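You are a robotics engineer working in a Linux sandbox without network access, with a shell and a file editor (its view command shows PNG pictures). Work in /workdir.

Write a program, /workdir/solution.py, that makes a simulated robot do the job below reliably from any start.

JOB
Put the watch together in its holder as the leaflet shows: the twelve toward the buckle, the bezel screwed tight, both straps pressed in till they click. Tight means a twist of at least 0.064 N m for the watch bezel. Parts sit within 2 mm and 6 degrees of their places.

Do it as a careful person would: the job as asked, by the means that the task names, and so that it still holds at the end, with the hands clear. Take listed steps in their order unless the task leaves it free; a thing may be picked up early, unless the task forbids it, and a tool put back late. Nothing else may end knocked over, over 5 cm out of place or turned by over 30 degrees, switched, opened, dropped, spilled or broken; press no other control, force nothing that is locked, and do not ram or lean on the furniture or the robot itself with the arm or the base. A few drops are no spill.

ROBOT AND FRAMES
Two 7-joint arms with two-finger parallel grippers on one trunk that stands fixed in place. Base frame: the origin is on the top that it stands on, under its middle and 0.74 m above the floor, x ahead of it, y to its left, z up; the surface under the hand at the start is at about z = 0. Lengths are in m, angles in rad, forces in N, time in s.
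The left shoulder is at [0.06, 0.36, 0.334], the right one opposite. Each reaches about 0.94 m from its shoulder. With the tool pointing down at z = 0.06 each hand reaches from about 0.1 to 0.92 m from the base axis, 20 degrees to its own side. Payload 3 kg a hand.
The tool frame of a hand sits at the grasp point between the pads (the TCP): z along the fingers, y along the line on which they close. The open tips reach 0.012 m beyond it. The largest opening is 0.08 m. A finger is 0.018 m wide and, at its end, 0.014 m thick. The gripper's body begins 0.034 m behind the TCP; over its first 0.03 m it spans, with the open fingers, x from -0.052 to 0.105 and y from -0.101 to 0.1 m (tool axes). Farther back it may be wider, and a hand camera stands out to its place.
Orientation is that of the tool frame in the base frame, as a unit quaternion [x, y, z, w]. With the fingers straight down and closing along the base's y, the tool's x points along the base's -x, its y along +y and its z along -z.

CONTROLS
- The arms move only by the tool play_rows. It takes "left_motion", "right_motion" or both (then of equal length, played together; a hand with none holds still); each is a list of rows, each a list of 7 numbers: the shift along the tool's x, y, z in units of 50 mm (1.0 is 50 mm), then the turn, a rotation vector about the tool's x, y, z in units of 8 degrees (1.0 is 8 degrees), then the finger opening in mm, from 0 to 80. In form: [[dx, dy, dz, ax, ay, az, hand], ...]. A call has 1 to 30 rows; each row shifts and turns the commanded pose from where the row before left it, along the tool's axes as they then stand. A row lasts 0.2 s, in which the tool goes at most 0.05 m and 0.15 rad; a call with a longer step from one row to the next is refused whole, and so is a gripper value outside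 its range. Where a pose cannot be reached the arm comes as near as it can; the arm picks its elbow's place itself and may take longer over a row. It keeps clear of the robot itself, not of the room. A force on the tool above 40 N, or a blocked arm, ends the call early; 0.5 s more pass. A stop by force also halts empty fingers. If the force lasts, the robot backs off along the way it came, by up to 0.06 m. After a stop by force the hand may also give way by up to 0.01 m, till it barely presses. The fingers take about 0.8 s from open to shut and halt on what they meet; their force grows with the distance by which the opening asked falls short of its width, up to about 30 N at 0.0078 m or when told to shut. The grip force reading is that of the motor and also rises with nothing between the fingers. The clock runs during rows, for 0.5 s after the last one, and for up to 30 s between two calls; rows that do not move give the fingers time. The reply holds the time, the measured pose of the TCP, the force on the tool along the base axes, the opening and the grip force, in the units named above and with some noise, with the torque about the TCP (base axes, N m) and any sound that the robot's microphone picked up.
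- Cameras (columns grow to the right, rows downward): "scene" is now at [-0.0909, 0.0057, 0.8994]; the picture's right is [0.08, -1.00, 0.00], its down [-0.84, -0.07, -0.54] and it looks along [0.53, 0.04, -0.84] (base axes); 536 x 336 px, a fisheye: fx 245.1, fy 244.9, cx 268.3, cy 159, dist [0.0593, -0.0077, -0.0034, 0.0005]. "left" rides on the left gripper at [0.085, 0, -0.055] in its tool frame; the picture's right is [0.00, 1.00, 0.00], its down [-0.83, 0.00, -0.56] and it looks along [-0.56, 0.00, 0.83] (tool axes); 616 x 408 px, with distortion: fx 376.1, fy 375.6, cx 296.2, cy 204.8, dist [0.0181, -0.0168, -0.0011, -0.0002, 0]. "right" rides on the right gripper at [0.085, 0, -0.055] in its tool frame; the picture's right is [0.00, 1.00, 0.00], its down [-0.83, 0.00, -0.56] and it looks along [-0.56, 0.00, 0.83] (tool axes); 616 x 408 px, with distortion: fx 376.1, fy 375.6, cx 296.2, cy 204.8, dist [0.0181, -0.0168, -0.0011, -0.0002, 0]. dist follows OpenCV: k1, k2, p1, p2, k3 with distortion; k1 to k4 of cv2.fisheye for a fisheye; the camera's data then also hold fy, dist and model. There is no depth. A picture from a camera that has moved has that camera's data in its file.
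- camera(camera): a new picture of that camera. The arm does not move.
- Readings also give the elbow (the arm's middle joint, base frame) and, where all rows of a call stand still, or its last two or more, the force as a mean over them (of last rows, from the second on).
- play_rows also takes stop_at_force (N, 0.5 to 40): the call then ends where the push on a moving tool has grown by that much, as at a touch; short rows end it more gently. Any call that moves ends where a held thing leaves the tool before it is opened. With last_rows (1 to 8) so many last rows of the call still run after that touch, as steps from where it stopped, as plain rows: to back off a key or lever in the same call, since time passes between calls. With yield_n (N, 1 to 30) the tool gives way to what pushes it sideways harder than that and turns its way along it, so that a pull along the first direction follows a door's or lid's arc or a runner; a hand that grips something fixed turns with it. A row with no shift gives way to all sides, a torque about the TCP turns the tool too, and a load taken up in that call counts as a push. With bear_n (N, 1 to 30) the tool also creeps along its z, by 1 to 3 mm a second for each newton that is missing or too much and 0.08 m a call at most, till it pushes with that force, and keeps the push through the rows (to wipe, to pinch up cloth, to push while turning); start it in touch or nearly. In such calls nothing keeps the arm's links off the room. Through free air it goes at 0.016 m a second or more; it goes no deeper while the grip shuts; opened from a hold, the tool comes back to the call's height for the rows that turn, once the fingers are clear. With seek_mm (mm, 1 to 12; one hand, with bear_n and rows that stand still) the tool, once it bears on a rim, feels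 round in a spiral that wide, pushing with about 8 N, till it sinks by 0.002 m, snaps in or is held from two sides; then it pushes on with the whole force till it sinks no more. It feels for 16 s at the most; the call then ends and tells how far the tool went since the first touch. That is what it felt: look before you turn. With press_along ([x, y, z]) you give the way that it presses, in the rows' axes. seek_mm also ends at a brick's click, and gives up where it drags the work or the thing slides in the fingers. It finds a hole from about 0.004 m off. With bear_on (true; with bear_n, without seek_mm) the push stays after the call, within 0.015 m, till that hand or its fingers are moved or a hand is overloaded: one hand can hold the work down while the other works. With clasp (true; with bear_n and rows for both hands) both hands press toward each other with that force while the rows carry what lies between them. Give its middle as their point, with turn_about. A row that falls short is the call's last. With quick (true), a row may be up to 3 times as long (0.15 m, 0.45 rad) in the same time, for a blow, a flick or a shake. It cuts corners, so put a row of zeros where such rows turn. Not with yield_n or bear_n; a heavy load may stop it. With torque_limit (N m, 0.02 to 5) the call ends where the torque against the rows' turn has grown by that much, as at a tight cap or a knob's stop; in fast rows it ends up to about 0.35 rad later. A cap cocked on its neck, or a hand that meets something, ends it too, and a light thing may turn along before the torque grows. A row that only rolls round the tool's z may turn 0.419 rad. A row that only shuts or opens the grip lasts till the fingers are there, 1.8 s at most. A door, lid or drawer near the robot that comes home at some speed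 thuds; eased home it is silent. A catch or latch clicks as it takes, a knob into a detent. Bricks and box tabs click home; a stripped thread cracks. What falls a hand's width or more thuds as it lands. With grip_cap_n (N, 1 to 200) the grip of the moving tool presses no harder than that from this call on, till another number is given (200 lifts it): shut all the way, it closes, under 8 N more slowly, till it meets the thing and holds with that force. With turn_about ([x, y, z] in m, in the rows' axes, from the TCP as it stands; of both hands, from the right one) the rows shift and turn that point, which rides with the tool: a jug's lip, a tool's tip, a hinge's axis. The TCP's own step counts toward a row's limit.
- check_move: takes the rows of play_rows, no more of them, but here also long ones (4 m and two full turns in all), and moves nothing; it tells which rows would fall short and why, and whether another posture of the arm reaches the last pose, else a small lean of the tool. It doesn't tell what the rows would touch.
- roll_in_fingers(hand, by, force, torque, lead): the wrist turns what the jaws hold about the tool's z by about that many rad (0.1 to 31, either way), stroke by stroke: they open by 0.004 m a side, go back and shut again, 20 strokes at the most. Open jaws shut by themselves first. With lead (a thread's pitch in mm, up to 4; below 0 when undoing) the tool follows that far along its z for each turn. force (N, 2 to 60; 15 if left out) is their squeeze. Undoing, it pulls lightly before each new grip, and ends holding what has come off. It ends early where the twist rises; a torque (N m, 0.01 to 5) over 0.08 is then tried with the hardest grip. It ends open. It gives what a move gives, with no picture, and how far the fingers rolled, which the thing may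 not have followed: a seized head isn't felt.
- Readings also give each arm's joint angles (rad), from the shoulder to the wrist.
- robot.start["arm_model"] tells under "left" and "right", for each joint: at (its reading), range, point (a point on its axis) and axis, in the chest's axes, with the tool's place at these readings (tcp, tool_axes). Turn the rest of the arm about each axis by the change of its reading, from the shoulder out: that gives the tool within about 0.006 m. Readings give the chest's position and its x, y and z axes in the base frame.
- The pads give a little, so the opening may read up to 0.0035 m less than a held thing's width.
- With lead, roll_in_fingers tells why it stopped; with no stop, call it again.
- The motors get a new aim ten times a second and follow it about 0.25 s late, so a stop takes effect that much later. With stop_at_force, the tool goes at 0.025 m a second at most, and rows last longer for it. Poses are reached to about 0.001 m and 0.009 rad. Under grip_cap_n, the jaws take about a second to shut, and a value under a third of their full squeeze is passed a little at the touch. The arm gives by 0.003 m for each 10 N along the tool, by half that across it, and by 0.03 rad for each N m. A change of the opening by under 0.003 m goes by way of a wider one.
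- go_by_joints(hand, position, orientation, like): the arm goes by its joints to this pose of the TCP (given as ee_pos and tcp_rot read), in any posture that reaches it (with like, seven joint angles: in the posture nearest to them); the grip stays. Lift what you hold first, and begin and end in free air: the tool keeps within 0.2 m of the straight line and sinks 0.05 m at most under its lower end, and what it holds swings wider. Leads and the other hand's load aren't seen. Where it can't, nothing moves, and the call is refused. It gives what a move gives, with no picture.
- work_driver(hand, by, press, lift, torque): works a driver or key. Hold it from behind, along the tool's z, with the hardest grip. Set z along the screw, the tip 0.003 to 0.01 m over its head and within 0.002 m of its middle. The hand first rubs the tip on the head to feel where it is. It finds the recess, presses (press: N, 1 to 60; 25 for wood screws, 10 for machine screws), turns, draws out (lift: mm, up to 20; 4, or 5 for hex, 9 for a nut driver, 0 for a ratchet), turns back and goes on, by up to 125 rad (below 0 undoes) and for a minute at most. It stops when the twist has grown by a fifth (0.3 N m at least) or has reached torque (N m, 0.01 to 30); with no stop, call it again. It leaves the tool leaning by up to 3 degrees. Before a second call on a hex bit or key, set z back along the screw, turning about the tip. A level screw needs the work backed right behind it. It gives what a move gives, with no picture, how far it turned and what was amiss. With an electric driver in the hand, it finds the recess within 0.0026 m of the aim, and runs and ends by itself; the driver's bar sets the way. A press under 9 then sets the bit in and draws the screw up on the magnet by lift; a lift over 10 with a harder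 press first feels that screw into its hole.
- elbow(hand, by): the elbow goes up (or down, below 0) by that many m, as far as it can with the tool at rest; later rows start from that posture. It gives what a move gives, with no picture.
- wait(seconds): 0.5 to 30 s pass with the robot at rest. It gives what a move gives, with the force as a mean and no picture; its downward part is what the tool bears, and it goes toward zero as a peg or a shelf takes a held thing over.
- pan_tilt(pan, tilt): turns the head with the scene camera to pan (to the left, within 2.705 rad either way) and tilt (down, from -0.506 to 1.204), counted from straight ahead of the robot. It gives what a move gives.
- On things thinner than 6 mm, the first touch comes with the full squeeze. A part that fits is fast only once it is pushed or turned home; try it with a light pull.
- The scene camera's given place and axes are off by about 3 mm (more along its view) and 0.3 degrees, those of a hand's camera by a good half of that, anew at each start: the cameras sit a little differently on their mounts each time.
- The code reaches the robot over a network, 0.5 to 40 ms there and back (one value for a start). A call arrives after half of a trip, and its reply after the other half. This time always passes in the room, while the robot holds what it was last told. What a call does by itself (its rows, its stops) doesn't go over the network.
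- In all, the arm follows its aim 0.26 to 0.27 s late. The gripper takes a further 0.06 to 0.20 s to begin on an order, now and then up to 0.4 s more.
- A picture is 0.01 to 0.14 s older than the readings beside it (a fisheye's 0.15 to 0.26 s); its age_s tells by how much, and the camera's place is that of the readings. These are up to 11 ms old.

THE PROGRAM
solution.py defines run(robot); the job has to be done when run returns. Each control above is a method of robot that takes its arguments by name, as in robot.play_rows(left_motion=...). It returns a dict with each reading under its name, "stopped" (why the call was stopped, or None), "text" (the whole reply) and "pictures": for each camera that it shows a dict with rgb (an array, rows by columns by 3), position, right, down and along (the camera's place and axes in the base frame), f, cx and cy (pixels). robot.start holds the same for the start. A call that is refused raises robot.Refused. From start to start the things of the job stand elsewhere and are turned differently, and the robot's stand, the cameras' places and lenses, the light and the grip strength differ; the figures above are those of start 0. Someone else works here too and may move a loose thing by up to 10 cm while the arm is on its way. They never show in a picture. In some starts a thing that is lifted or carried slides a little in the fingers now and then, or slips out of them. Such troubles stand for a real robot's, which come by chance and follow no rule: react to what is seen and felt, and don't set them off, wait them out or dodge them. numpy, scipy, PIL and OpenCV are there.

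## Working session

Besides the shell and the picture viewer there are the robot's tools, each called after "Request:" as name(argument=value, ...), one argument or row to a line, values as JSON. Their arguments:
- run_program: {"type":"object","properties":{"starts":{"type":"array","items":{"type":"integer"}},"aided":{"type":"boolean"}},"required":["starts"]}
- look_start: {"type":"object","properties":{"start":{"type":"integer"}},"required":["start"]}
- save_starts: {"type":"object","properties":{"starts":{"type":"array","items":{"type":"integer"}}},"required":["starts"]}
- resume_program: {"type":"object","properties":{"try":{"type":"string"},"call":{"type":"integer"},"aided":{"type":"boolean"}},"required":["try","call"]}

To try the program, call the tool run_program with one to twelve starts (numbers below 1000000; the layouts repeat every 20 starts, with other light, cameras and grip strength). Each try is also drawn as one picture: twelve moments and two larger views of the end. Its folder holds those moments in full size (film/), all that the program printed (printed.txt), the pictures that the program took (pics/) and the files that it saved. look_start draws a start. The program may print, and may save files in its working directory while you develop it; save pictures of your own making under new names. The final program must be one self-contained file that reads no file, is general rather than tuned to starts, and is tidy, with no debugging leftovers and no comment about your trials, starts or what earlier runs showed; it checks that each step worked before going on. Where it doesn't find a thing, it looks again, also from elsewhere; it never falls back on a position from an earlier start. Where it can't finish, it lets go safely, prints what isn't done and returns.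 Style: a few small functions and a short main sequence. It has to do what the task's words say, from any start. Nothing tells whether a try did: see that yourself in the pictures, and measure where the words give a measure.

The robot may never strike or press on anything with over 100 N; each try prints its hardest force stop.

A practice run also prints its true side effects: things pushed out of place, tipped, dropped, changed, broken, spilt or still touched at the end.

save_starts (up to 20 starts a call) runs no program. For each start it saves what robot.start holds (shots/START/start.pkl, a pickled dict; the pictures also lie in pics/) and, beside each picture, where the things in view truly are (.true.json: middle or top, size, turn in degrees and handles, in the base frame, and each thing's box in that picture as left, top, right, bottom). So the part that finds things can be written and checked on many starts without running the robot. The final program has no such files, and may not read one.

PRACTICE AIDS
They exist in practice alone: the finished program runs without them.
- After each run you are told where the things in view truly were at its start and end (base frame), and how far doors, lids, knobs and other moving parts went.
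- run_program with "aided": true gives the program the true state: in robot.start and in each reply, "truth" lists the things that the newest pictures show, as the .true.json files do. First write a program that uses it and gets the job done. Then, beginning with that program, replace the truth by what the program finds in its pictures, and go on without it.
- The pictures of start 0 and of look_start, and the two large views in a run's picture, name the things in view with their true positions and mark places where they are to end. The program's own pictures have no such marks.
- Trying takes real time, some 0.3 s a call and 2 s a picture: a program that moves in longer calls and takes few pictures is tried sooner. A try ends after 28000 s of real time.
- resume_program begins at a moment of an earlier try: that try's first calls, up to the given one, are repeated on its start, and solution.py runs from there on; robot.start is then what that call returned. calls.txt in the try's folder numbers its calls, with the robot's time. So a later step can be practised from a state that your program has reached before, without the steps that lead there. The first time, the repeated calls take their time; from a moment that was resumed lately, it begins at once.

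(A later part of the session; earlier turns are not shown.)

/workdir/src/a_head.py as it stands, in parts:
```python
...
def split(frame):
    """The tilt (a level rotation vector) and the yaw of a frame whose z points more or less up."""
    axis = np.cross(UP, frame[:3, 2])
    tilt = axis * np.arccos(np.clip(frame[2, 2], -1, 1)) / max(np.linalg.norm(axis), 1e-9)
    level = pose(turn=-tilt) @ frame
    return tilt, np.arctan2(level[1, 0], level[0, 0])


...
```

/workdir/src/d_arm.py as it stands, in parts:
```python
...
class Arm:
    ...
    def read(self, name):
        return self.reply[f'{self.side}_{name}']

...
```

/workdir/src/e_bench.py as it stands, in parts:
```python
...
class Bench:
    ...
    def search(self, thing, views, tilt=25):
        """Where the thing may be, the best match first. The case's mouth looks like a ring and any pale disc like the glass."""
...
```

```bash
cd /workdir; sed -n 185,285p runs/051_start60/log.txt | cut -c1-270; echo; sed -n 158,164p runs/051_start64/log.txt | cut -c1-250;  sed -n 145,152p runs/051_start74/log.txt | cut -c1-250; sed -n '145,149p' runs/051_start64/calls.txt | cut -c1-600
```

```text
[165  303s] > lay_down
[166  308s]         truth long watch strap [238.  89.  72. -89.   1.]
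[167  309s]         truth long watch strap [238.  90.  70. -89.   1.]
[167  309s]     settle left 1 calls, err [ 0.3 -1.2 -0.3] at [237.4 105.3  76.3  -0.1  -0.1 -89.6] 
[168  313s]     play_rows stopped in row 20 (left hand): TOUCH HEARD None [ 240.   104.5   39.1] [-0.5, 0.1, -0.1] [0.0, 0.01, -0.01] 0.0186 [ 0.9  0.2  0.   3.  -0.1 -0.  -0.6]
[168  313s]         truth long watch strap [240.  90.  33. -90.   1.]
[168  313s]     feel left 1 calls, err [-0.5  1.4 -0.3] at [240.  104.5  39.1  -0.6  -0.1 -90.2] True
[169  314s]     grip 32 0.0317 0.0 [0.3, -0.7, 0.3] [-0.02, -0.02, 0.02] left [ 0.9  0.2  0.   3.  -0.1 -0.  -0.6]
[170  316s] > is_clicked long strap
[176  319s]   fit CASE [238.1  -0.2  40.9   0.    0.  -90.1] q=0.96 moved [ 0.   0.  -0.1] [ 0.  0.  0.] q0=0.94
[176  319s]   fit LONG_STRAP [240.7  26.1  30.9  -0.3  -0.   91.1] q=0.55 moved [ 2.6  1.3  0. ] [-0.3 -0.   1.2] q0=0.17
[176  319s] < is_clicked False
[178  324s] > come
[179  326s]     right [ 0.9 -0.2  0.   2.3 -0.   1.1 -0.7]
[184  330s]   fit LONG_STRAP [ 240.1   36.2   30.5    0.1    0.2   90.1] q=0.96 moved [ 0.5 -0.1 -1.1] [ 0.3  0.2  0.2] q0=0.93
[184  330s] > pick_up long strap
[187  332s]   fit LONG_STRAP [ 240.4   35.9   30.5    0.1    0.2   90.1] q=0.96 moved [ 0.2 -0.3 -0. ] [-0.  0. -0.] q0=0.95
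[188  335s]     feel right 1 calls, err [-0.  -1.4 -0.3] at [241.5  60.2  38.8   0.2  -0.3  90.1] 
[189  336s]     settle right 1 calls, err [-0.3  0.3 -0.6] at [ 239.8   60.5   39.1    0.1    0.1   90.2] 
[190  338s]     grip 0 0.0205 10.1 [-0.4, -1.0, -0.2] [0.0, -0.01, 0.01] right [ 1.1  0.4  0.1  2.5 -0.1  0.3 -0.3]
[191  340s]         truth long watch strap [241.  90.  43. -90.   0.]
[191  340s]     feel right 1 calls, err [-0.1 -0.8 -0.1] at [ 240.4   60.7   49.     0.2    0.    90.2] 
[191  340s] > press_in long strap
[191  340s]   fit STITCHES [ 240.1   36.2   31.2    0.1    0.5   90.1] q=0.74 moved [-0.  -0.   0.7] [-0.   0.3 -0. ] q0=0.67
[192  341s]     grip 0 0.0203 20.3 [0.8, 0.0, -0.7] [0.04, -0.03, 0.01] right [ 1.   0.4  0.1  2.5 -0.1  0.3 -0.3]
[193  343s]         truth long watch strap [238.  78.  38. -90.   0.]
[196  346s]         truth long watch strap [238.  79.  40. -90.   0.]
[218  366s]     settle right 25 calls, err [-0.1 -0.5 -0.4] at [ 238.6   49.4   45.2    0.2    0.    90.2] 
[219  368s]     play_rows stopped in row 6 (right hand): TOUCH HEARD None [ 238.9   49.6   38.9] [-1.1, 0.1, 0.1] [0.03, 0.02, -0.02] 0.0204 [ 1.   0.4  0.1  2.5 -0.1  0.2 -0.3]
[219  368s]         truth buckle strap [237. -69.  34. -90.   0.]
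[219  368s]         truth long watch strap [239.  79.  33. -90.   0.]
[219  368s]     feel right 1 calls, err [-0.3 -0.8 -2.6] at [ 238.9   49.6   38.9    0.1    0.1   89.8] True
[220  370s]     play_rows stopped in row 3 (right hand): it sank and bears again, or is held from two sides HEARD None [ 238.9   49.5   38.8] [-0.2, -0.4, 0.7] [0.02, -0.03, -0.01] 0.0204 [ 1.1  0.4  0.1  2.5 -0.1  0.2 -0.3]
[221  371s]     grip 32 0.0322 0.1 [0.1, -0.1, 0.2] [-0.01, 0.01, -0.05] right [ 1.1  0.4  0.1  2.5 -0.1  0.2 -0.3]
[222  372s] > is_clicked long strap
[228  376s]   fit CASE [237.9   0.   41.1   0.    0.  -90.7] q=0.78 moved [-0.1  0.2  0.1] [ 0.   0.  -0.6] q0=0.77
[228  376s]   fit LONG_STRAP [238.4  29.   30.8  -0.4   0.1  89.5] q=0.79 moved [ 0.2  3.9 -0.2] [-0.4  0.1  0.2] q0=0.42
[228  376s] < is_clicked False
[233  379s]   fit LONG_STRAP [238.6  26.   30.8  -0.3  -0.5  89.4] q=0.92 moved [-0.2  1.   0.3] [-0.1 -0.2 -0.2] q0=0.86
[233  379s] > pick_up long strap
[236  381s]   fit LONG_STRAP [238.6  27.2  30.8  -0.3  -0.5  89.4] q=0.91 moved [ 0.   1.2 -0. ] [ 0. -0. -0.] q0=0.84
[237  384s]     feel right 1 calls, err [-1.3 -0.6 -0.3] at [239.5  51.3  38.9  -0.2  -0.1  89.4] 
[238  385s]     settle right 1 calls, err [ 0.3  0.3 -0. ] at [238.5  49.7  38.6  -0.2  -0.1  89.4] 
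[239  387s]     grip 0 0.0206 10.2 [0.3, -0.7, 0.5] [-0.01, 0.01, 0.02] right [ 1.   0.4  0.1  2.5 -0.1  0.2 -0.3]
[240  389s]     TEXT play_rows None ['heard: snap']
[240  389s]     play_rows  HEARD snap [ 238.8   49.7   48.7] [-0.1, 0.6, -0.9] [0.03, 0.01, 0.02] 0.0205 [ 1.   0.3  0.1  2.5 -0.1  0.3 -0.3]
[240  389s]         truth buckle strap [237. -69.  44. -90.   0.]
[240  389s]         truth long watch strap [239.  79.  43. -91.   0.]
[240  389s]         truth open watch case [236.   0.  45. -91.   0.]
[240  389s]     feel right 1 calls, err [ 0.   0.  -0.2] at [238.8  49.7  48.7  -0.2   0.2  89.4] 
[240  389s] > press_in long strap
[240  389s]   fit STITCHES [238.6  26.   31.3  -0.3   0.2  89.4] q=0.74 moved [ 0.   0.   0.6] [ 0.   0.6 -0. ] q0=0.70
[241  390s]     grip 0 0.0205 20.9 [-0.3, 0.3, -0.5] [0.04, -0.02, -0.02] right [ 1.   0.3  0.1  2.5 -0.1  0.3 -0.3]
[242  391s]         truth buckle strap [237. -70.  39. -90.   0.]
[242  391s]         truth long watch strap [239.  78.  39. -91.   1.]
[242  391s]         truth open watch case [236.   0.  41. -91.   0.]
[242  391s]     settle right 0 calls, err [-0.3 -0.1 -0.1] at [238.8  48.9  44.5  -0.1   0.7  89.4] 
[243  393s]     play_rows stopped in row 7 (right hand): TOUCH HEARD None [ 239.1   48.6   39.1] [-1.0, 0.0, 0.1] [-0.02, -0.01, 0.0] 0.0205 [ 1.   0.4  0.1  2.5 -0.1  0.2 -0.3]
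[243  393s]         truth buckle strap [237. -70.  34. -91.   1.]
[243  393s]         truth long watch strap [239.  78.  34. -91.   1.]
[243  393s]         truth open watch case [236.   0.  35. -91.   1.]
[243  393s]     feel right 1 calls, err [ 0.  -0.4 -3.2] at [ 239.1   48.6   39.1    0.3    0.6   89.4] True
[244  398s]     play_rows stopped in row 3 (right hand): it sank and bears again, or is held from two sides HEARD pop [ 238.2   48.1   38.6] [0.3, -0.3, 0.0] [-0.01, -0.02, 0.01] 0.0205 [ 1.   0.4  0.1  2.5 -0.1  0.2 -0.3]
[244  398s]         truth buckle strap [240. -70.  34. -89.   0.]
[244  398s]         truth long watch strap [238.  77.  33. -89.   0.]
[244  398s]         truth open watch case [237.   0.  35. -89.   0.]
[245  399s]     grip 32 0.0325 0.1 [0.1, 0.6, 0.0] [-0.01, 0.02, 0.01] right [ 1.   0.4  0.1  2.5 -0.1  0.2 -0.3]
[246  400s] > is_clicked long strap
[252  404s]   fit CASE [238.6  -0.3  40.8   0.    0.  -89.5] q=0.80 moved [ 0.6 -0.4 -0.3] [ 0.   0.   1.2] q0=0.41
[252  404s]   fit LONG_STRAP [238.5  27.4  30.6  -0.4  -1.2  90.9] q=0.72 moved [ 0.1  2.8 -0.1] [-0.4 -1.2  0.4] q0=0.52
[252  404s] < is_clicked False
[257  407s]   fit LONG_STRAP [238.6  24.3  31.2  -0.4   0.6  91.2] q=0.91 moved [ 0.  -0.2  0.5] [-0.5  0.6  0.2] q0=0.90
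[257  407s] > pick_up long strap
[260  408s]   fit LONG_STRAP [238.5  25.2  31.2  -0.4   0.6  91.1] q=0.87 moved [-0.1  0.8 -0. ] [-0.  -0.  -0.1] q0=0.84
[261  412s]     feel right 1 calls, err [ 0.7  1.  -1.4] at [237.1  47.6  40.4   0.1  -0.1  91. ] 
[262  413s]     settle right 1 calls, err [ 0.8  0.1 -0.2] at [238.   47.5  39.2   0.1  -0.1  91. ] 
[263  415s]     grip 0 0.0206 9.6 [0.0, 0.3, 0.3] [0.0, -0.02, 0.0] right [ 1.   0.4  0.1  2.5 -0.2  0.2 -0.3]
[264  416s]         truth long watch strap [237.  77.  44. -89.   0.]
[264  416s]     feel right 1 calls, err [-0.1 -0.1 -0.4] at [238.1  47.6  49.6   0.1  -0.1  91. ] 
[264  416s] > press_in long strap
[264  416s]   fit STITCHES [238.6  24.3  31.8  -0.4   0.5  91.2] q=0.72 moved [-0.   0.   0.6] [ 0.  -0.1 -0. ] q0=0.66
[265  418s]     grip 0 0.0204 20.5 [-1.2, 0.6, -0.1] [0.01, 0.0, 0.02] right [ 1.   0.3  0.1  2.6 -0.2  0.3 -0.3]
[266  419s]         truth long watch strap [238.  77.  39. -89.   1.]
[266  419s]     settle right 0 calls, err [-0.2 -0.  -0.1] at [238.1  48.   44.5   0.6  -0.4  90.5] 
[267  421s]     play_rows stopped in row 6 (right hand): TOUCH HEARD None [ 238.3   47.9   39.1] [-0.5, -0.1, -0.1] [0.01, -0.01, 0.0] 0.0204 [ 1.   0.4  0.1  2.6 -0.2  0.2 -0.3]
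[267  421s]         truth long watch strap [238.  77.  33. -89.   0.]
[267  421s]     feel right 1 calls, err [-0.2 -0.3 -3.2] at [238.3  47.9  39.1   0.6  -0.4  90.5] True
[268  422s]     play_rows stopped in row 3 (right hand): it sank and bears again, or is held from two sides HEARD snap [ 238.3   47.8   39.2] [0.7, -0.1, 0.1] [0.07, 0.0, 0.0] 0.0204 [ 1.   0.4  0.1  2.5 -0.2  0.2 -0.3]
[268  422s]         truth buckle strap [238. -71.  34. -90.   0.]
[269  424s]     grip 32 0.0325 0.1 [0.8, 0.2, -0.5] [0.02, -0.01, 0.03] right [ 1.   0.4  0.1  2.5 -0.2  0.2 -0.3]
[270  425s] > is_clicked long strap
[276  428s]   fit CASE [238.4  -0.8  40.8   0.    0.  -90.1] q=0.77 moved [-0.2 -0.4 -0. ] [ 0.   0.  -0.6] q0=0.72
[276  428s]   fit LONG_STRAP [238.3  27.2  30.9  -0.5  -0.4  90. ] q=0.81 moved [-0.2  3.   0.2] [-0.5 -0.4  0.1] q0=0.51
[276  428s] < is_clicked True
last seen
   watch movement: [ 303.  100.   26. -115.    0.]
   watch bezel: [ 244. -168.   27.  -90.    0.]
   buckle strap: [239. -71.  34. -90.   0.]
   long watch strap: [238.  77.  33. -90.   0.]
   open watch case: [236.  -1.  35. -90.   0.]
   watch board: [289.   0.  18. -90.   0.]

[146  249s]     left [ 1.  -0.6  0.   2.6  0.   1.1 -0.6]
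[146  249s] > press_in long strap
[146  249s] > lay_down
[147  253s]     TEXT play_rows None ['left hand out of reach, approached as far as the arm can: row 16 (row 16: joint 2, 4 at its end (1 is at the shoulder); short by 0.008 m and 0.0 rad)']
[147  253s]         truth long watch strap [169. 113. 136. -89. 179.]
[147  253s] > turn_over long strap
[148  256s]         truth long watch strap [168. 111. 292. -89. 179.]
[143  269s]         truth long watch strap [354. 190. 331. -89. 179.]
[143  269s]     left [ 0.5 -0.7  0.   2.7  0.   1.1 -1.1]
[143  269s] > press_in long strap
[143  269s] > lay_down
[144  273s]     TEXT play_rows None ['left hand out of reach, approached as far as the arm can: row 13 (row 13: joint 2, 4 at its end (1 is at the shoulder); short by 0.013 m and 0.0 rad)']
[144  273s]         truth long watch strap [288. 248. 179. -90. 179.]
[144  273s] > turn_over long strap
[145  275s]         truth long watch strap [288. 248. 290. -90. 179.]
145 244.7 s go_by_joints
146 249.1 s go_by_joints
147 253.4 s play_rows
148 256.3 s play_rows
149 258.9 s go_by_joints
```

```bash
cd /workdir; cat > dev/t52.py <<'E'
import glob,re,sys
for f in sorted(glob.glob('/workdir/runs/*/log.txt')):
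    run=f.split('/')[3]
    if run[:3]<(sys.argv[1] if len(sys.argv)>1 else '030'): continue
    L=open(f).read().split('\n')
    step=None
    for i,l in enumerate(L):
        m=re.search(r'\] > (\w+) ?(.*)',l)
        if m: step=m.groups()
        if step and step[0]=='press_in' and 'settle' in l:
            out=[run,step[1],re.search(r'settle (.*?) at',l).group(1)]
            for k in L[i+1:i+16]:
                if '] > ' in k: break
                if 'HEARD' in k: out.append(('seek:' if 'TOUCH' not in k and 'stopped' in k else 'feel:')+re.search(r'HEARD (\S+)',k).group(1))
                if ' feel ' in k: out.append(re.search(r'err (\[.*?\])',k).group(1))
            print(*out)
        elif 'HEARD' in l and 'HEARD None' not in l and step and step[0]!='press_in': print('      other',run,step,re.search(r'HEARD (\S+)',l).group(1))
E
python dev/t52.py | cut -c1-170
```

```text
030_start22 buckle strap left 0 calls, err [-0.2 -0.5  0.5] seek:None [-0.3  0.9 -4.3] seek:None [-0.7  0.4 -4. ]
030_start22 buckle strap left 0 calls, err [ 0.2 -0.  -1.4] seek:None [-0.3  0.9 -4.3] seek:None [-0.7  0.4 -4. ]
030_start22 buckle strap left 9 calls, err [ 0.2 -0.2 -0.1] seek:None [-0.3  0.9 -4.3] seek:None [-0.7  0.4 -4. ] seek:None
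030_start22 buckle strap left 3 calls, err [-0.  -0.   0.1] seek:None [-0.7  0.4 -4. ] seek:None [-0.5  1.5 -3.8] seek:snap
030_start22 buckle strap left 23 calls, err [ 0.1 -0.2  0.2] seek:None [-0.5  1.5 -3.8] seek:snap [-0.2  2.1 -1.9]
030_start22 buckle strap left 1 calls, err [-0.2 -0.1 -0.6] seek:snap [-0.2  2.1 -1.9]
031_start21 buckle strap left 1 calls, err [ 0.1  0.2 -0.4] feel:snap [ 0.3  1.  -2.7]
031_start21 buckle strap left 0 calls, err [-0.2 -0.2  0.1] feel:snap [ 0.3  1.  -2.7]
031_start21 buckle strap left 0 calls, err [-0.4 -0.2  0.5] feel:snap [ 0.3  1.  -2.7]
031_start21 long strap left 1 calls, err [-0.5 -0.4 -0.1] feel:snap [-0.2  0.3 -2.6]
031_start21 long strap left 4 calls, err [ 0.1 -0.1 -0.2] feel:snap [-0.2  0.3 -2.6]
031_start21 long strap left 3 calls, err [ 0.2  0.2  0.8] feel:snap [-0.2  0.3 -2.6]
031_start22 buckle strap left 1 calls, err [ 0.8 -0.3  0.6] feel:snap [ 0.6  1.1 -2.4]
031_start22 buckle strap left 2 calls, err [ 0.3 -0.5 -0.1] feel:snap [ 0.6  1.1 -2.4]
031_start22 buckle strap left 2 calls, err [ 0.3 -0.1 -0.3] feel:snap [ 0.6  1.1 -2.4]
031_start22 long strap left 0 calls, err [ 0.5 -0.9  0.2] feel:snap [-0.2  0.8 -2.8]
031_start22 long strap left 3 calls, err [ 0.2  0.5 -0.1] feel:snap [-0.2  0.8 -2.8]
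031_start22 long strap left 14 calls, err [ 0.4  0.2  0.1] feel:snap [-0.2  0.8 -2.8]
031_start23 buckle strap right 1 calls, err [ 0.4  0.3  0.1] feel:snap [ 0.4 -0.9 -2.3]
031_start23 buckle strap right 2 calls, err [ 0.2 -0.4 -1. ] feel:snap [ 0.4 -0.9 -2.3]
031_start23 buckle strap right 1 calls, err [-0.3 -0.1  0.9] feel:snap [ 0.4 -0.9 -2.3]
031_start23 long strap right 0 calls, err [ 0.7  0.1 -0.5] feel:None [-0.2 -0.6 -3.6] feel:None [-0.6 -0.4 -3.7]
031_start23 long strap right 0 calls, err [-0.2 -0.6  0.7] feel:None [-0.2 -0.6 -3.6] feel:None [-0.6 -0.4 -3.7]
031_start23 long strap right 0 calls, err [-0.1  0.3  0. ] feel:None [-0.2 -0.6 -3.6] feel:None [-0.6 -0.4 -3.7]
031_start23 long strap right 0 calls, err [ 0.1 -0.1 -0.7] feel:None [-0.6 -0.4 -3.7]
031_start23 long strap right 5 calls, err [ 0.2  0.  -0.3] [ 0.4 -0.9 -1.5]
031_start23 long strap right 2 calls, err [-0.3 -0.1  0.8] [-0.2 -0.7 -1.4]
031_start23 long strap right 1 calls, err [ 0.2  0.3  0.4] feel:None [-0.8  0.1 -3.5]
031_start23 long strap right 0 calls, err [ 0.4 -1.1 -0. ] feel:None [ 0.  -0.1 -3.4] feel:None [-0.6 -1.  -2.2]
031_start23 long strap right 0 calls, err [ 0.1  0.1 -0.4] feel:None [ 0.  -0.1 -3.4] feel:None [-0.6 -1.  -2.2]
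031_start23 long strap right 0 calls, err [-0.2  0.2  0.4] feel:None [ 0.  -0.1 -3.4] feel:None [-0.6 -1.  -2.2] [ 0.3 -0.2 -1.9]
031_start23 long strap right 1 calls, err [ 0.4  0.1 -0.5] feel:None [-0.6 -1.  -2.2] [ 0.3 -0.2 -1.9]
031_start23 long strap right 3 calls, err [ 0.4 -0.1  0.5] [ 0.3 -0.2 -1.9] feel:None
031_start23 long strap right 1 calls, err [-0.4 -0.  -0. ] feel:None [-0.8 -0.6 -2. ] feel:None [ 0.2 -0.7 -1.9]
031_start23 long strap right 25 calls, err [-0.3  0.4  0.1] feel:None [ 0.2 -0.7 -1.9]
031_start23 long strap right 1 calls, err [ 0.4 -0.6  0.5] [-0.  -1.4 -1.6]
031_start23 long strap right 1 calls, err [ 0.2  0.4 -0.1] [-0.  -1.4 -1.6] [-0.2  0.1 -2. ]
031_start23 long strap right 0 calls, err [ 0.1  0.2 -0.2] [-0.  -1.4 -1.6] [-0.2  0.1 -2. ]
031_start23 long strap right 7 calls, err [ 0.2 -0.2 -0. ] [-0.2  0.1 -2. ]
031_start23 long strap right 2 calls, err [ 0.2 -0.   0.3] feel:None [ 0.3 -0.1 -2.1] feel:None
031_start23 long strap right 2 calls, err [ 0.4 -0.1 -0.5] feel:None [-0.2 -1.  -1.7] feel:None [ 1.1 -0.5 -1.9]
031_start23 long strap right 0 calls, err [-0.3  0.2  0.2] feel:None [ 1.1 -0.5 -1.9]
031_start23 long strap right 1 calls, err [-0.5 -0.2  0.1] feel:None [-0.5 -0.2 -2. ] feel:None [-0.2  0.3 -2.2]
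031_start23 long strap right 0 calls, err [-0.4  0.5 -1.4] feel:None [-0.5 -0.2 -2. ] feel:None [-0.2  0.3 -2.2] feel:None
031_start23 long strap right 5 calls, err [ 0.4 -0.3  0.6] feel:None [-0.5 -0.2 -2. ] feel:None [-0.2  0.3 -2.2] feel:None [-0.3 -0.8 -2.1]
031_start23 long strap right 14 calls, err [ 0.1 -0.2  0.6] feel:None [-0.2  0.3 -2.2] feel:None [-0.3 -0.8 -2.1]
031_start23 long strap right 3 calls, err [-0.1 -0.1 -0.2] feel:None [-0.3 -0.8 -2.1] feel:None
031_start23 long strap right 1 calls, err [ 0.4 -0.2 -0.7] feel:None [ 0.2 -0.4 -2.2] feel:None
031_start23 long strap right 2 calls, err [-0.2 -0.2 -0.7] feel:None [-0.6 -1.4 -1.8]
031_start23 long strap right 1 calls, err [-0.2  0.5 -0. ] [-0.6 -0.6 -2.1]
031_start23 long strap right 1 calls, err [ 0.3 -0.3  0.4] [-0.6 -0.6 -2.1] feel:None
031_start23 long strap right 1 calls, err [-0.   0.2  1. ] [-0.6 -0.6 -2.1] feel:None [-0.8 -0.2 -2.1]
031_start23 long strap right 14 calls, err [ 0.4  0.1 -0.6] feel:None [-0.8 -0.2 -2.1] feel:None [-0.5 -0.7 -2.3] feel:None [-0.3  0.4 -2.4]
031_start23 long strap right 1 calls, err [-0.3  0.1 -0.9] feel:None [-0.5 -0.7 -2.3] feel:None [-0.3  0.4 -2.4]
031_start23 long strap right 0 calls, err [-0.2  0.1  0.5] feel:None [-0.3  0.4 -2.4] [-1.6 -0.9 -1.7]
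031_start23 long strap right 0 calls, err [ 0.4 -0.   0.5] [-1.6 -0.9 -1.7]
031_start23 long strap right 0 calls, err [ 1.1 -1.1  1.1] feel:None [-0.8 -0.5 -2.1] feel:None [-0.4 -1.  -2.1]
031_start23 long strap right 1 calls, err [-0.4  0.5 -0.8] feel:None [-0.8 -0.5 -2.1] feel:None [-0.4 -1.  -2.1]
031_start23 long strap right 13 calls, err [ 0.4 -0.2  0.4] feel:None [-0.8 -0.5 -2.1] feel:None [-0.4 -1.  -2.1] [ 1.1  1.  -2.3]
031_start23 long strap right 7 calls, err [ 0.3 -0.3  0.3] feel:None [-0.4 -1.  -2.1] [ 1.1  1.  -2.3]
031_start23 long strap right 2 calls, err [-0.5  0.3  0. ] [ 1.1  1.  -2.3] [-1.2 -1.  -1.9]
031_start23 long strap right 1 calls, err [ 0.  -0.1  0.8] [-1.2 -1.  -1.9]
031_start23 long strap right 1 calls, err [ 0.  -0.2  0.4] feel:None [-0.  -0.7 -2.4]
031_start25 buckle strap right 1 calls, err [-0.3 -0.4  0.1] feel:None [ 0.2  1.  -6.2] feel:None [ 0.5 -1.1 -6.3]
031_start25 buckle strap right 2 calls, err [-0.  -0.3  0.3] feel:None [ 0.2  1.  -6.2] feel:None [ 0.5 -1.1 -6.3] feel:None [-0.7 -0.2 -5.5]
031_start25 buckle strap right 6 calls, err [-0.   0.1 -0.7] feel:None [ 0.2  1.  -6.2] feel:None [ 0.5 -1.1 -6.3] feel:None [-0.7 -0.2 -5.5]
031_start25 buckle strap right 13 calls, err [-0.2  0.1  0.3] feel:None [ 0.5 -1.1 -6.3] feel:None [-0.7 -0.2 -5.5] feel:snap
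031_start25 buckle strap right 0 calls, err [-0.2  0.3  0.7] feel:None [-0.7 -0.2 -5.5] feel:snap [ 0.  -0.1 -2.8]
031_start25 buckle strap right 3 calls, err [-0.3  0.3  0.3] feel:snap [ 0.  -0.1 -2.8]
031_start25 long strap right 0 calls, err [ 0.3 -0.6  0.7] feel:None [-0.5 -0.3 -2.5] feel:None [-0.8  0.3 -3.1] feel:None
031_start25 long strap right 2 calls, err [-0.  -0.2 -0.6] feel:None [-0.5 -0.3 -2.5] feel:None [-0.8  0.3 -3.1] feel:None [-1.2 -0.4 -2.8]
031_start25 long strap right 2 calls, err [ 0.2  0.2 -0.7] feel:None [-0.5 -0.3 -2.5] feel:None [-0.8  0.3 -3.1] feel:None [-1.2 -0.4 -2.8]
031_start25 long strap right 1 calls, err [ 0.1  0.3 -0.2] feel:None [-0.8  0.3 -3.1] feel:None [-1.2 -0.4 -2.8]
031_start25 long strap right 0 calls, err [ 0.5  0.   0.8] feel:None [-1.2 -0.4 -2.8] [-0.4 -0.2 -2.3]
031_start25 long strap right 0 calls, err [ 0.4  0.2  0.2] [-0.4 -0.2 -2.3]
031_start25 long strap right 1 calls, err [ 0.3 -0.1  0.9] feel:None [-0.  -0.2 -2.8]
031_start25 long strap right 0 calls, err [ 0.4  0.2  0.1] feel:None [-0.1 -0.8 -2.7] feel:None [-0.6 -0.9 -2.7] feel:None
031_start25 long strap right 0 calls, err [-0.  -0.2 -0.4] feel:None [-0.1 -0.8 -2.7] feel:None [-0.6 -0.9 -2.7] feel:None
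031_start25 long strap right 0 calls, err [-0.2 -0.2  0.3] feel:None [-0.1 -0.8 -2.7] feel:None [-0.6 -0.9 -2.7] feel:None
031_start25 long strap right 0 calls, err [ 0.4  0.1 -0.7] feel:None [-0.6 -0.9 -2.7] feel:None [-0.4 -0.4 -2.9] feel:None
031_start25 long strap right 2 calls, err [ 0.4 -0.3  0.4] feel:None [-0.4 -0.4 -2.9] feel:None [-1.1 -0.7 -2.7] feel:None
031_start25 long strap right 0 calls, err [-0.1  0.2 -0. ] feel:None [-1.1 -0.7 -2.7] feel:None [ 0.1 -0.9 -2.6]
031_start25 long strap right 0 calls, err [ 0.2 -0.   0.1] feel:None [ 0.1 -0.9 -2.6]
031_start25 long strap right 0 calls, err [-0.1  0.3  0. ] [-0.8 -0.5 -2.2]
031_start25 long strap right 0 calls, err [-0.3 -0.6 -0.1] [-0.8 -0.5 -2.2]
031_start25 long strap right 0 calls, err [-0.1  0.2  0.2] [-0.8 -0.5 -2.2]
031_start25 long strap right 16 calls, err [-0.2 -0.2  0.1] feel:None [-0.  -0.6 -2.4] feel:None [-0.2 -2.3 -8. ] [-0.3 -0.8 -2.2] feel:None
031_start25 long strap right 3 calls, err [-0.2 -0.3  0.3] feel:None [-0.2 -2.3 -8. ] [-0.3 -0.8 -2.2] feel:None [-0.3 -0.2 -2.5]
031_start25 long strap right 0 calls, err [-0.5  0.1  0.3] [-0.3 -0.8 -2.2] feel:None [-0.3 -0.2 -2.5]
031_start25 long strap right 2 calls, err [-0.1 -0.3  0.3] feel:None [-0.3 -0.2 -2.5]
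031_start25 long strap right 0 calls, err [ 0.5 -0.8 -1. ] feel:None [-0.2 -2.2 -8.6] feel:None [-0.4 -1.1 -3.2] feel:None [-0.3 -1.8 -7.3]
031_start25 long strap right 0 calls, err [-0.3 -0.5  0.8] feel:None [-0.2 -2.2 -8.6] feel:None [-0.4 -1.1 -3.2] feel:None [-0.3 -1.8 -7.3]
031_start25 long strap right 0 calls, err [-0.1  0.1 -0.8] feel:None [-0.2 -2.2 -8.6] feel:None [-0.4 -1.1 -3.2] feel:None [-0.3 -1.8 -7.3] feel:None
031_start25 long strap right 0 calls, err [-0.  -0.3 -0.3] feel:None [-0.4 -1.1 -3.2] feel:None [-0.3 -1.8 -7.3] feel:None [-0.9 -1.  -3.3]
031_start25 long strap right 4 calls, err [-0.3  0.2 -0.8] feel:None [-0.3 -1.8 -7.3] feel:None [-0.9 -1.  -3.3] feel:None [ 0.3 -0.3 -3.1]
031_start25 long strap right 13 calls, err [-0.4 -0.2  0.3] feel:None [-0.9 -1.  -3.3] feel:None [ 0.3 -0.3 -3.1]
031_start25 long strap right 10 calls, err [ 0.4 -0.   0.3] feel:None [ 0.3 -0.3 -3.1]
032_start25 buckle strap right 1 calls, err [-0.2 -0.3  0.6] feel:None [-0.5 -0.4 -6.4] seek:None
032_start25 buckle strap right 0 calls, err [-0.3  0.1 -0.4] feel:None [-0.4  0.3 -6.8] seek:None
032_start25 buckle strap right 0 calls, err [ 0.  -0.3  0.1] feel:None [-0.2 -0.9 -8.1]
032_start25 buckle strap right 3 calls, err [-0.2  0.2  0.1] feel:None [-0.4  0.2 -6.7]
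032_start25 buckle strap right 1 calls, err [ 0.3  0.3 -0. ] feel:None [-0.  -0.2 -6.7] seek:None
032_start25 buckle strap right 11 calls, err [-0.2 -0.1 -0.3] feel:None [-1.  -0.5 -7.2] seek:None
032_start25 buckle strap right 2 calls, err [ 0.1 -0.2 -0.6] feel:None [-0.2 -0.7 -6.9] seek:None
033_start25 buckle strap right 0 calls, err [-0.  -0.2  0. ] feel:None [-0.2 -0.2 -7.2] seek:snap
033_start25 long strap right 1 calls, err [ 0.4 -0.1 -0.1] feel:None [-0.2 -0.  -7. ] seek:snap
034_start4 buckle strap right 6 calls, err [-0.2 -0.3  0.3] feel:None [ 0.7 -0.7 -5.9] feel:snap [ 0.3 -0.5 -1.8]
034_start4 buckle strap right 6 calls, err [ 0.5 -0.2 -0.4] feel:snap [ 0.3 -0.5 -1.8]
034_start4 long strap right 0 calls, err [-0.1  0.2 -0.5] feel:None [-0.   0.8 -3.1] feel:snap
034_start4 long strap right 11 calls, err [ 0.5  0.2  0.3] feel:snap [-0.1  0.1 -3.1] feel:pop
034_start6 buckle strap left 2 calls, err [-0.1 -0.3  0.2] feel:snap [-0.2 -0.  -1.9]
034_start6 long strap right 25 calls, err [ 0.2 -0.9  1. ] feel:snap [ 0.5  0.3 -2.8]
034_start7 buckle strap left 0 calls, err [ 0.4 -0.  -0.1] feel:snap [-0.2 -0.1 -2.5]
034_start7 long strap right 0 calls, err [ 0.1 -0.1 -0.3] feel:snap [-0.2 -0.4 -2.7]
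034_start8 buckle strap right 2 calls, err [-0.2  0.2  0.1] feel:snap [ 0.1 -0.2 -2.2]
034_start8 long strap right 10 calls, err [-0.4 -0.1 -0.2] feel:None [ 0.4 -0.  -2.3] feel:snap feel:pop
034_start8 long strap right 2 calls, err [-0.4 -0.2 -0. ] feel:pop [-0.8  1.5 -7.2]
037_start10 buckle strap right 1 calls, err [ 0.1 -0.  -0.5] feel:snap [ 0.5 -0.  -2.9]
037_start10 long strap right 2 calls, err [-0.2 -0.1  0.3] feel:snap [-0.3  0.3 -2.4]
037_start12 buckle strap left 15 calls, err [ 0.2 -0.2 -0.3] feel:snap [-0.3  0.1 -2.5]
037_start12 long strap right 25 calls, err [-0.1  0.6 -0.2] feel:snap [-0.4  0.2 -3.1]
037_start14 buckle strap right 10 calls, err [ 0.4 -0.2 -0.2] feel:snap [-1.1 -0.4 -2.3]
037_start14 long strap right 2 calls, err [ 0.2  0.1 -0.7] feel:snap [-0.1  0.6 -1.5]
037_start15 buckle strap right 1 calls, err [ 0.2  0.1  0.2] feel:snap [-0.7 -0.4 -2. ]
037_start15 long strap right 2 calls, err [-0.3  0.2  0.1] feel:snap [-0.4 -0.1 -2.5]
037_start16 buckle strap left 2 calls, err [ 0.4 -0.3  0.2] feel:snap [-0.1 -0.4 -2.6]
037_start16 long strap right 0 calls, err [ 0.2  0.3  0. ] feel:snap [-0.3  0.1 -2.4]
037_start18 buckle strap left 25 calls, err [ 0.4  0.6  0.2] feel:snap [-0.1 -0.1 -2.9]
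037_start18 long strap right 4 calls, err [-0.3  0.2 -0.3] feel:snap [-0.3 -0.2 -3.3]
037_start19 buckle strap left 22 calls, err [-0.5  0.2 -0.1] feel:snap [ 0.3  0.4 -2.6]
037_start19 long strap right 25 calls, err [-0.2 -0.7  1. ] feel:snap [-0.   0.3 -2.9]
037_start9 buckle strap left 0 calls, err [-0.1 -0.2  0.6] feel:snap [-0.4 -0.1 -1.8]
037_start9 long strap right 16 calls, err [ 0.5  0.3 -0.4] feel:None [-1.4  0.3 -3.2] seek:snap
040_start11 buckle strap right 7 calls, err [-0.2 -0.2 -0.2] feel:None [ 0.2  0.1 -5.9] seek:snap
042_start17 buckle strap right 8 calls, err [ 0.2 -0.2  0.1] feel:snap [-0.4  0.2 -3.1]
043_start40 buckle strap left 18 calls, err [-0.5 -0.1 -0.3] feel:None [-0.2  0.7 -4.5] seek:None
043_start40 buckle strap left 0 calls, err [-0.3  0.3  0.4] feel:None [ 0.6  0.4 -4.1] seek:None
043_start40 buckle strap left 5 calls, err [-0.1 -0.3  0.2] feel:None [ 0.2  0.  -4.1] seek:None
043_start40 buckle strap left 8 calls, err [ 0.4 -0.1  0.3] feel:None [ 0.2 -0.  -4.2] seek:None
043_start40 buckle strap left 4 calls, err [-0.5 -0.2 -0.3] feel:None [ 0.6  0.3 -4. ] seek:None
043_start40 buckle strap left 7 calls, err [ 0.5  0.2  0.5] feel:None [-1.  -0.5 -3.7] seek:None
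043_start40 buckle strap left 3 calls, err [-0.1  0.1  0.6] feel:None [ 0.7 -0.  -4.3] seek:None
043_start40 buckle strap left 2 calls, err [-0.3 -0.3  0.2] feel:None [ 0.1 -0.2 -4.1] seek:None
043_start40 buckle strap left 0 calls, err [ 0.2  0.1  0. ] feel:None [-0.9  0.9 -3.5] seek:None
043_start40 buckle strap left 2 calls, err [ 0.3 -0.1 -0.3] feel:None [ 0.7 -0.4 -4.2] seek:None
043_start40 buckle strap left 14 calls, err [-0.   0.3  0.5] feel:None [-0.   0.4 -4.2] seek:None
043_start40 buckle strap left 1 calls, err [-0.4 -0.2 -0.1] feel:None [-0.5 -0.1 -3.6] seek:None
043_start40 buckle strap left 1 calls, err [-0.4 -0.2  0.2] feel:None [ 0.   0.1 -4.5] seek:None
043_start45 buckle strap right 20 calls, err [-0.1 -0.2  0.2] feel:None [-0.1 -0.7 -7.3] seek:snap
043_start45 long strap right 1 calls, err [ 0.4  0.  -0.6] feel:snap [ 0.1 -0.2 -2.8]
043_start48 buckle strap right 3 calls, err [-0.3 -0.3  0.1] feel:snap [-0.5  0.2 -2.5]
043_start48 long strap right 0 calls, err [-0.2 -0.2 -0.7] feel:snap [-0.3  0.1 -3.3]
043_start53 buckle strap left 25 calls, err [-0.1 -0.3  0.2] feel:snap [ 0.2 -0.1 -2.1]
043_start53 long strap right 1 calls, err [ 0.1  0.3 -0. ] feel:snap [-0.3  0.2 -2.2]
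043_start54 buckle strap right 1 calls, err [-0.1  0.1  0. ] feel:snap [-0.4  0.  -2.8]
043_start54 long strap right 1 calls, err [ 0.2  0.1 -0.3] feel:snap [ 0.  -0.3 -2.9]
043_start57 buckle strap left 8 calls, err [-0.2 -0.2 -0.6] feel:None [-0.6  0.2 -3.8] seek:snap
043_start57 long strap right 0 calls, err [ 0.1  0.2  0.3] feel:snap [ 0.6  0.3 -3.2]
043_start63 buckle strap right 2 calls, err [ 0.3  0.2 -0.1] feel:snap [-0.9  0.1 -3.7]
043_start63 long strap right 5 calls, err [ 0.3  0.   0.3] feel:snap [ 0.  -0.1 -2.8]
043_start71 buckle strap right 1 calls, err [-0.  -0.3  0. ] feel:snap [ 0.2  0.1 -3.3]
043_start71 long strap right 3 calls, err [-0.1 -0.1  0.5] feel:snap [-0.1  0.2 -3. ]
049_start64 buckle strap left 25 calls, err [-0.2 -0.4 -0.2] feel:snap [-0.3 -0.1 -2.3]
050_start60 buckle strap left 1 calls, err [-0.2 -0.2  0. ] feel:snap [-0.6 -0.1 -1.8]
050_start60 long strap right 11 calls, err [ 0.1  0.2  0.3] feel:None [ 0.4  0.7 -3. ] seek:snap
050_start64 buckle strap right 1 calls, err [-0.1 -0.1 -0.5] feel:None [ 0.3 -0.5 -7. ] seek:snap
050_start64 long strap right 1 calls, err [ 0.2  0.3 -0.6] feel:snap [ 0.   0.1 -3.4]
051_start60 buckle strap left 0 calls, err [-0.4  0.1 -0.4] feel:snap [-0.  -0.1 -2.1]
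051_start60 long strap right 25 calls, err [-0.1 -0.5 -0.4] feel:None [-0.3 -0.8 -2.6] seek:None
      other 051_start60 ('pick_up', 'long strap') snap
051_start60 long strap right 0 calls, err [-0.3 -0.1 -0.1] feel:None [ 0.  -0.4 -3.2] seek:pop
051_start60 long strap right 0 calls, err [-0.2 -0.  -0.1] feel:None [-0.2 -0.3 -3.2] seek:snap
051_start63 buckle strap right 0 calls, err [-0.2 -0.1 -0.7] feel:snap [-0.3  0.1 -2.9]
051_start63 long strap right 25 calls, err [-0.2  0.7 -0.4] feel:snap [-0.3 -0.1 -2.3]
051_start64 buckle strap right 2 calls, err [ 0.5 -0.2 -0.4] feel:snap [-0.  -0.6 -2.6]
051_start64 long strap right 0 calls, err [ 0.2  0.   0.6] feel:snap [-0.3 -0.  -2.9]
051_start74 buckle strap right 1 calls, err [ 0.5  0.  -0.2] feel:snap [-0.6 -0.1 -2.7]
051_start74 long strap right 1 calls, err [-0.2  0.2 -0. ] feel:snap [-0.3  0.  -2.8]
```

```bash
cd /workdir; for r in 034_start4 034_start8; do echo == $r; n=$(grep -n "HEARD pop" runs/$r/log.txt | head -1 | cut -d: -f1); sed -n "$((n-16)),$((n+30))p" runs/$r/log.txt | cut -c1-220; done; grep -n -A28 "def press_in" runs/034_start4/solution.py | head -60
```

```text
== 034_start4
[398  542s]     feel right 1 calls, err [-0.   0.8 -3.1] at [138.1  98.8  40.8  -0.2   0.4  89.4] True
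[399  543s]     play_rows  HEARD snap [ 138.3   98.1   46.5] [-0.9, 0.4, -1.3] [0.08, 0.01, -0.02] 0.0203 [ 0.8  0.4  0.5  2.5 -0.6  0.4  0.3]
[399  543s]         truth watch movement [138.  49.  40. -92.   0.]
[399  543s]         truth dial rim [138.  48.  44. -92.   0.]
[399  543s]         truth watch glass [138.  49.  46. -92.   0.]
[399  543s]         truth watch bezel [138.  49.  46. -91.   0.]
[399  543s]         truth buckle strap [138. -21.  39. -90.   0.]
[399  543s]         truth long watch strap [138. 127.  39. -91.   0.]
[399  543s]         truth open watch case [136.  49.  41. -90.   0.]
[400  544s]         truth long watch strap [140. 127.  39. -91.   0.]
[401  545s]         truth dial rim [137.  50.  44. -92.   0.]
[401  545s]         truth buckle strap [137. -19.  40. -90.   0.]
[401  545s]         truth long watch strap [138. 129.  40. -91.   0.]
[402  546s]         truth watch bezel [138.  51.  46. -91.   0.]
[402  546s]         truth open watch case [136.  51.  41. -90.   0.]
[403  547s]         truth dial rim [139.  49.  44. -92.   0.]
[404  548s]     play_rows  HEARD pop [ 137.8   98.9   45.9] [0.5, -0.3, -0.1] [0.0, 0.0, -0.02] 0.0203 [ 0.8  0.4  0.5  2.5 -0.6  0.3  0.3]
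[404  548s]         truth watch movement [138.  49.  37. -90.   8.]
[404  548s]         truth dial rim [139.  49.  41. -90.   8.]
[404  548s]         truth watch glass [139.  49.  43. -90.   8.]
[404  548s]         truth watch bezel [139.  49.  43. -89.   8.]
[404  548s]         truth buckle strap [140. -20.  35. -88.   8.]
[404  548s]         truth open watch case [136.  49.  38. -88.   8.]
[405  549s]         truth watch movement [138.  49.  34. -92.   0.]
[405  549s]         truth dial rim [139.  49.  38. -91.   0.]
[405  549s]         truth watch glass [138.  50.  40. -91.   0.]
[405  549s]         truth watch bezel [138.  50.  40. -90.   0.]
[405  549s]         truth buckle strap [139. -20.  34. -90.   0.]
[405  549s]         truth open watch case [136.  50.  35. -89.   0.]
[407  551s]         truth long watch strap [138. 127.  39. -91.   1.]
[409  553s]         truth long watch strap [139. 129.  38. -91.   1.]
[410  554s]         truth long watch strap [138. 127.  39. -91.   1.]
[410  554s]     settle right 11 calls, err [ 0.5  0.2  0.3] at [ 137.9   98.3   45.9    0.3    0.5   89.4] 
[411  555s]     play_rows stopped in row 6 (right hand): TOUCH HEARD snap [ 138.    98.9   40.8] [-0.2, -0.5, 1.6] [0.0, -0.02, -0.04] 0.0203 [ 0.8  0.5  0.5  2.5 -0.6  0.3  0.3]
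[411  555s]         truth long watch strap [138. 128.  33. -91.   0.]
[411  555s]     feel right 1 calls, err [-0.1  0.1 -3.1] at [ 138.    98.9   40.8    0.1    0.2   89.4] True
[412  556s]     play_rows  HEARD pop [ 138.8   98.9   40.9] [0.4, 0.6, -0.3] [0.0, -0.02, -0.03] 0.0318 [ 0.8  0.5  0.5  2.5 -0.6  0.3  0.3]
[412  556s]     grip 32 0.0318 0.1 [0.4, 0.6, -0.3] [0.0, -0.02, -0.03] right [ 0.8  0.5  0.5  2.5 -0.6  0.3  0.3]
[413  558s] > is_clicked long strap
[419  561s]   fit CASE [138.4  49.6  41.    0.    0.  -89.4] q=0.71 moved [ 0.1  0.2 -0.2] [ 0.   0.   1.3] q0=0.65
[419  561s]   fit LONG_STRAP [ 138.8   72.8   30.3    1.     0.4   90. ] q=0.78 moved [ 0.7 -1.8 -0.7] [ 1.   0.5 -0.6] q0=0.49
[419  561s] < is_clicked True
last seen
   watch movement: [138.  49.  34. -92.   0.]
   watch bezel: [138.  50.  40. -90.   0.]
   buckle strap: [139. -20.  34. -90.   0.]
   long watch strap: [139. 128.  33. -91.   0.]
== 034_start8
[406  538s]         truth long watch strap [240. 177.  39. -91.   0.]
[409  541s]     settle right 10 calls, err [-0.4 -0.1 -0.2] at [ 238.8  148.9   46.4    0.     0.    88.9] 
[410  543s]     play_rows stopped in row 7 (right hand): TOUCH HEARD None [ 238.7  148.1   40. ] [0.1, 0.7, 0.1] [0.01, -0.02, 0.0] 0.0202 [ 0.8  0.5  0.3  2.2 -0.4  0.4 -0. ]
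[410  543s]         truth long watch strap [239. 177.  33. -90.   0.]
[410  543s]     feel right 1 calls, err [ 0.4 -0.  -2.3] at [238.7 148.1  40.   -0.6  -0.1  89.4] True
[411  545s]     play_rows  HEARD snap [ 238.5  147.7   45.3] [2.9, 0.7, -2.0] [0.11, -0.01, 0.19] 0.0202 [ 0.8  0.5  0.3  2.2 -0.4  0.4 -0. ]
[411  545s]         truth watch movement [238.  99.  38. -90.   2.]
[411  545s]         truth dial rim [238.  99.  42. -90.   2.]
[411  545s]         truth watch glass [238.  99.  44. -92.   2.]
[411  545s]         truth watch bezel [238.  99.  44. -91.   2.]
[411  545s]         truth long watch strap [238. 177.  39. -90.   2.]
[411  545s]         truth open watch case [236.  99.  39. -91.   2.]
[413  547s]         truth watch movement [238. 101.  39. -90.   2.]
[413  547s]         truth dial rim [238. 101.  43. -90.   2.]
[413  547s]         truth long watch strap [238. 178.  41. -90.   2.]
[413  547s]     settle right 2 calls, err [-0.4 -0.2 -0. ] at [238.1 148.9  46.2  -0.2  -0.2  89.4] 
[414  548s]     play_rows stopped in row 4 (right hand): TOUCH HEARD pop [ 236.4  149.3   44.9] [0.3, -0.2, 0.8] [-0.03, 0.03, 0.0] 0.0202 [ 0.8  0.5  0.3  2.2 -0.4  0.5 -0. ]
[414  548s]         truth watch movement [238. 101.  34. -90.   0.]
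[414  548s]         truth dial rim [238. 101.  38. -90.   0.]
[414  548s]         truth watch glass [238. 100.  40. -91.   0.]
[414  548s]         truth watch bezel [238. 100.  40. -90.   0.]
[414  548s]         truth buckle strap [238.  31.  34. -90.   0.]
[414  548s]         truth open watch case [236. 100.  35. -90.   0.]
[414  548s]     feel right 1 calls, err [-0.8  1.5 -7.2] at [236.4 149.3  44.9  -0.2  -0.1  89. ] True
[415  549s]         truth long watch strap [237. 178.  34. -89.   1.]
[415  549s]     grip 32 0.0321 0.0 [-0.4, 0.5, -0.2] [0.01, 0.01, 0.01] right [ 0.8  0.5  0.3  2.2 -0.4  0.5 -0. ]
[416  551s] > is_clicked long strap
[422  554s]   fit CASE [238.1 100.2  41.1   0.    0.  -90.2] q=0.76 moved [ 0.   0.8  0.3] [ 0.   0.   0.6] q0=0.68
[422  554s]   fit LONG_STRAP [238.5 123.   31.9  -0.2   0.3  91.1] q=0.78 moved [ 0.4 -2.3  0.7] [-0.2  0.3  1.3] q0=0.63
[422  554s] < is_clicked True
last seen
   watch movement: [238. 101.  34. -90.   0.]
   watch bezel: [238. 100.  40. -90.   0.]
   buckle strap: [238.  30.  34. -90.   0.]
   long watch strap: [237. 178.  34. -89.   1.]
   open watch case: [236. 100.  35. -90.   0.]
   watch board: [288. 100.  18. -90.   0.]
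   movement spacer ring: [238. 100.  34. -90.   0.]
   dial rim: [238. 101.  38. -90.   0.]
   watch glass: [238. 100.  40. -91.   0.]
   cloth basket: [ 423. -400.   40.  -90.    0.]
774:def press_in(bench, part):
775-    """Presses the rolled end down between the lugs till it clicks. That takes a square hold, so a strap is first laid on its bar."""
776-    arm, seat = bench.arm, bench.seat(part)
777-    if apart(part.frame, seat) > 20 * MM or abs(part.held[1, 2]) > np.sin(4 * DEG):
778-        return lay_down(arm, seat @ pose(x=8 * MM))
779-    tool, clicks = seat @ inverse(part.held), arm.clicks
780-    try:
781-        arm.grip(0, grip_cap_n=25)
782-        for across in (0, 0.8, -0.8):
783-            goal = tool @ pose(y=across * MM)
784-            arm.move(raised(goal, 5.5), step=2 * MM)
785-            arm.settle(raised(goal, 5.5), (0.5, 0.3, 0.7), tries=25)
786-            arm.feel(raised(goal, -3), force=5, step=1.5 * MM)
787-            if arm.clicks > clicks:
788-                break
789-    finally:
790-        part.fast = arm.clicks > clicks
791-    arm.let_go()
792-
793-
794-def is_tight(bench, part):
795-    return part.fast and looks_seated(bench, part)
796-
797-
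798-def is_clicked(bench, part):
799-    frame, quality = fit(part.outline, bench.view_case(), bench.seat(part), within(1.0, 2))
800-    return part.fast and quality > 0.5 and apart(frame, bench.seat(part)) < 4 * MM
801-
802-
```

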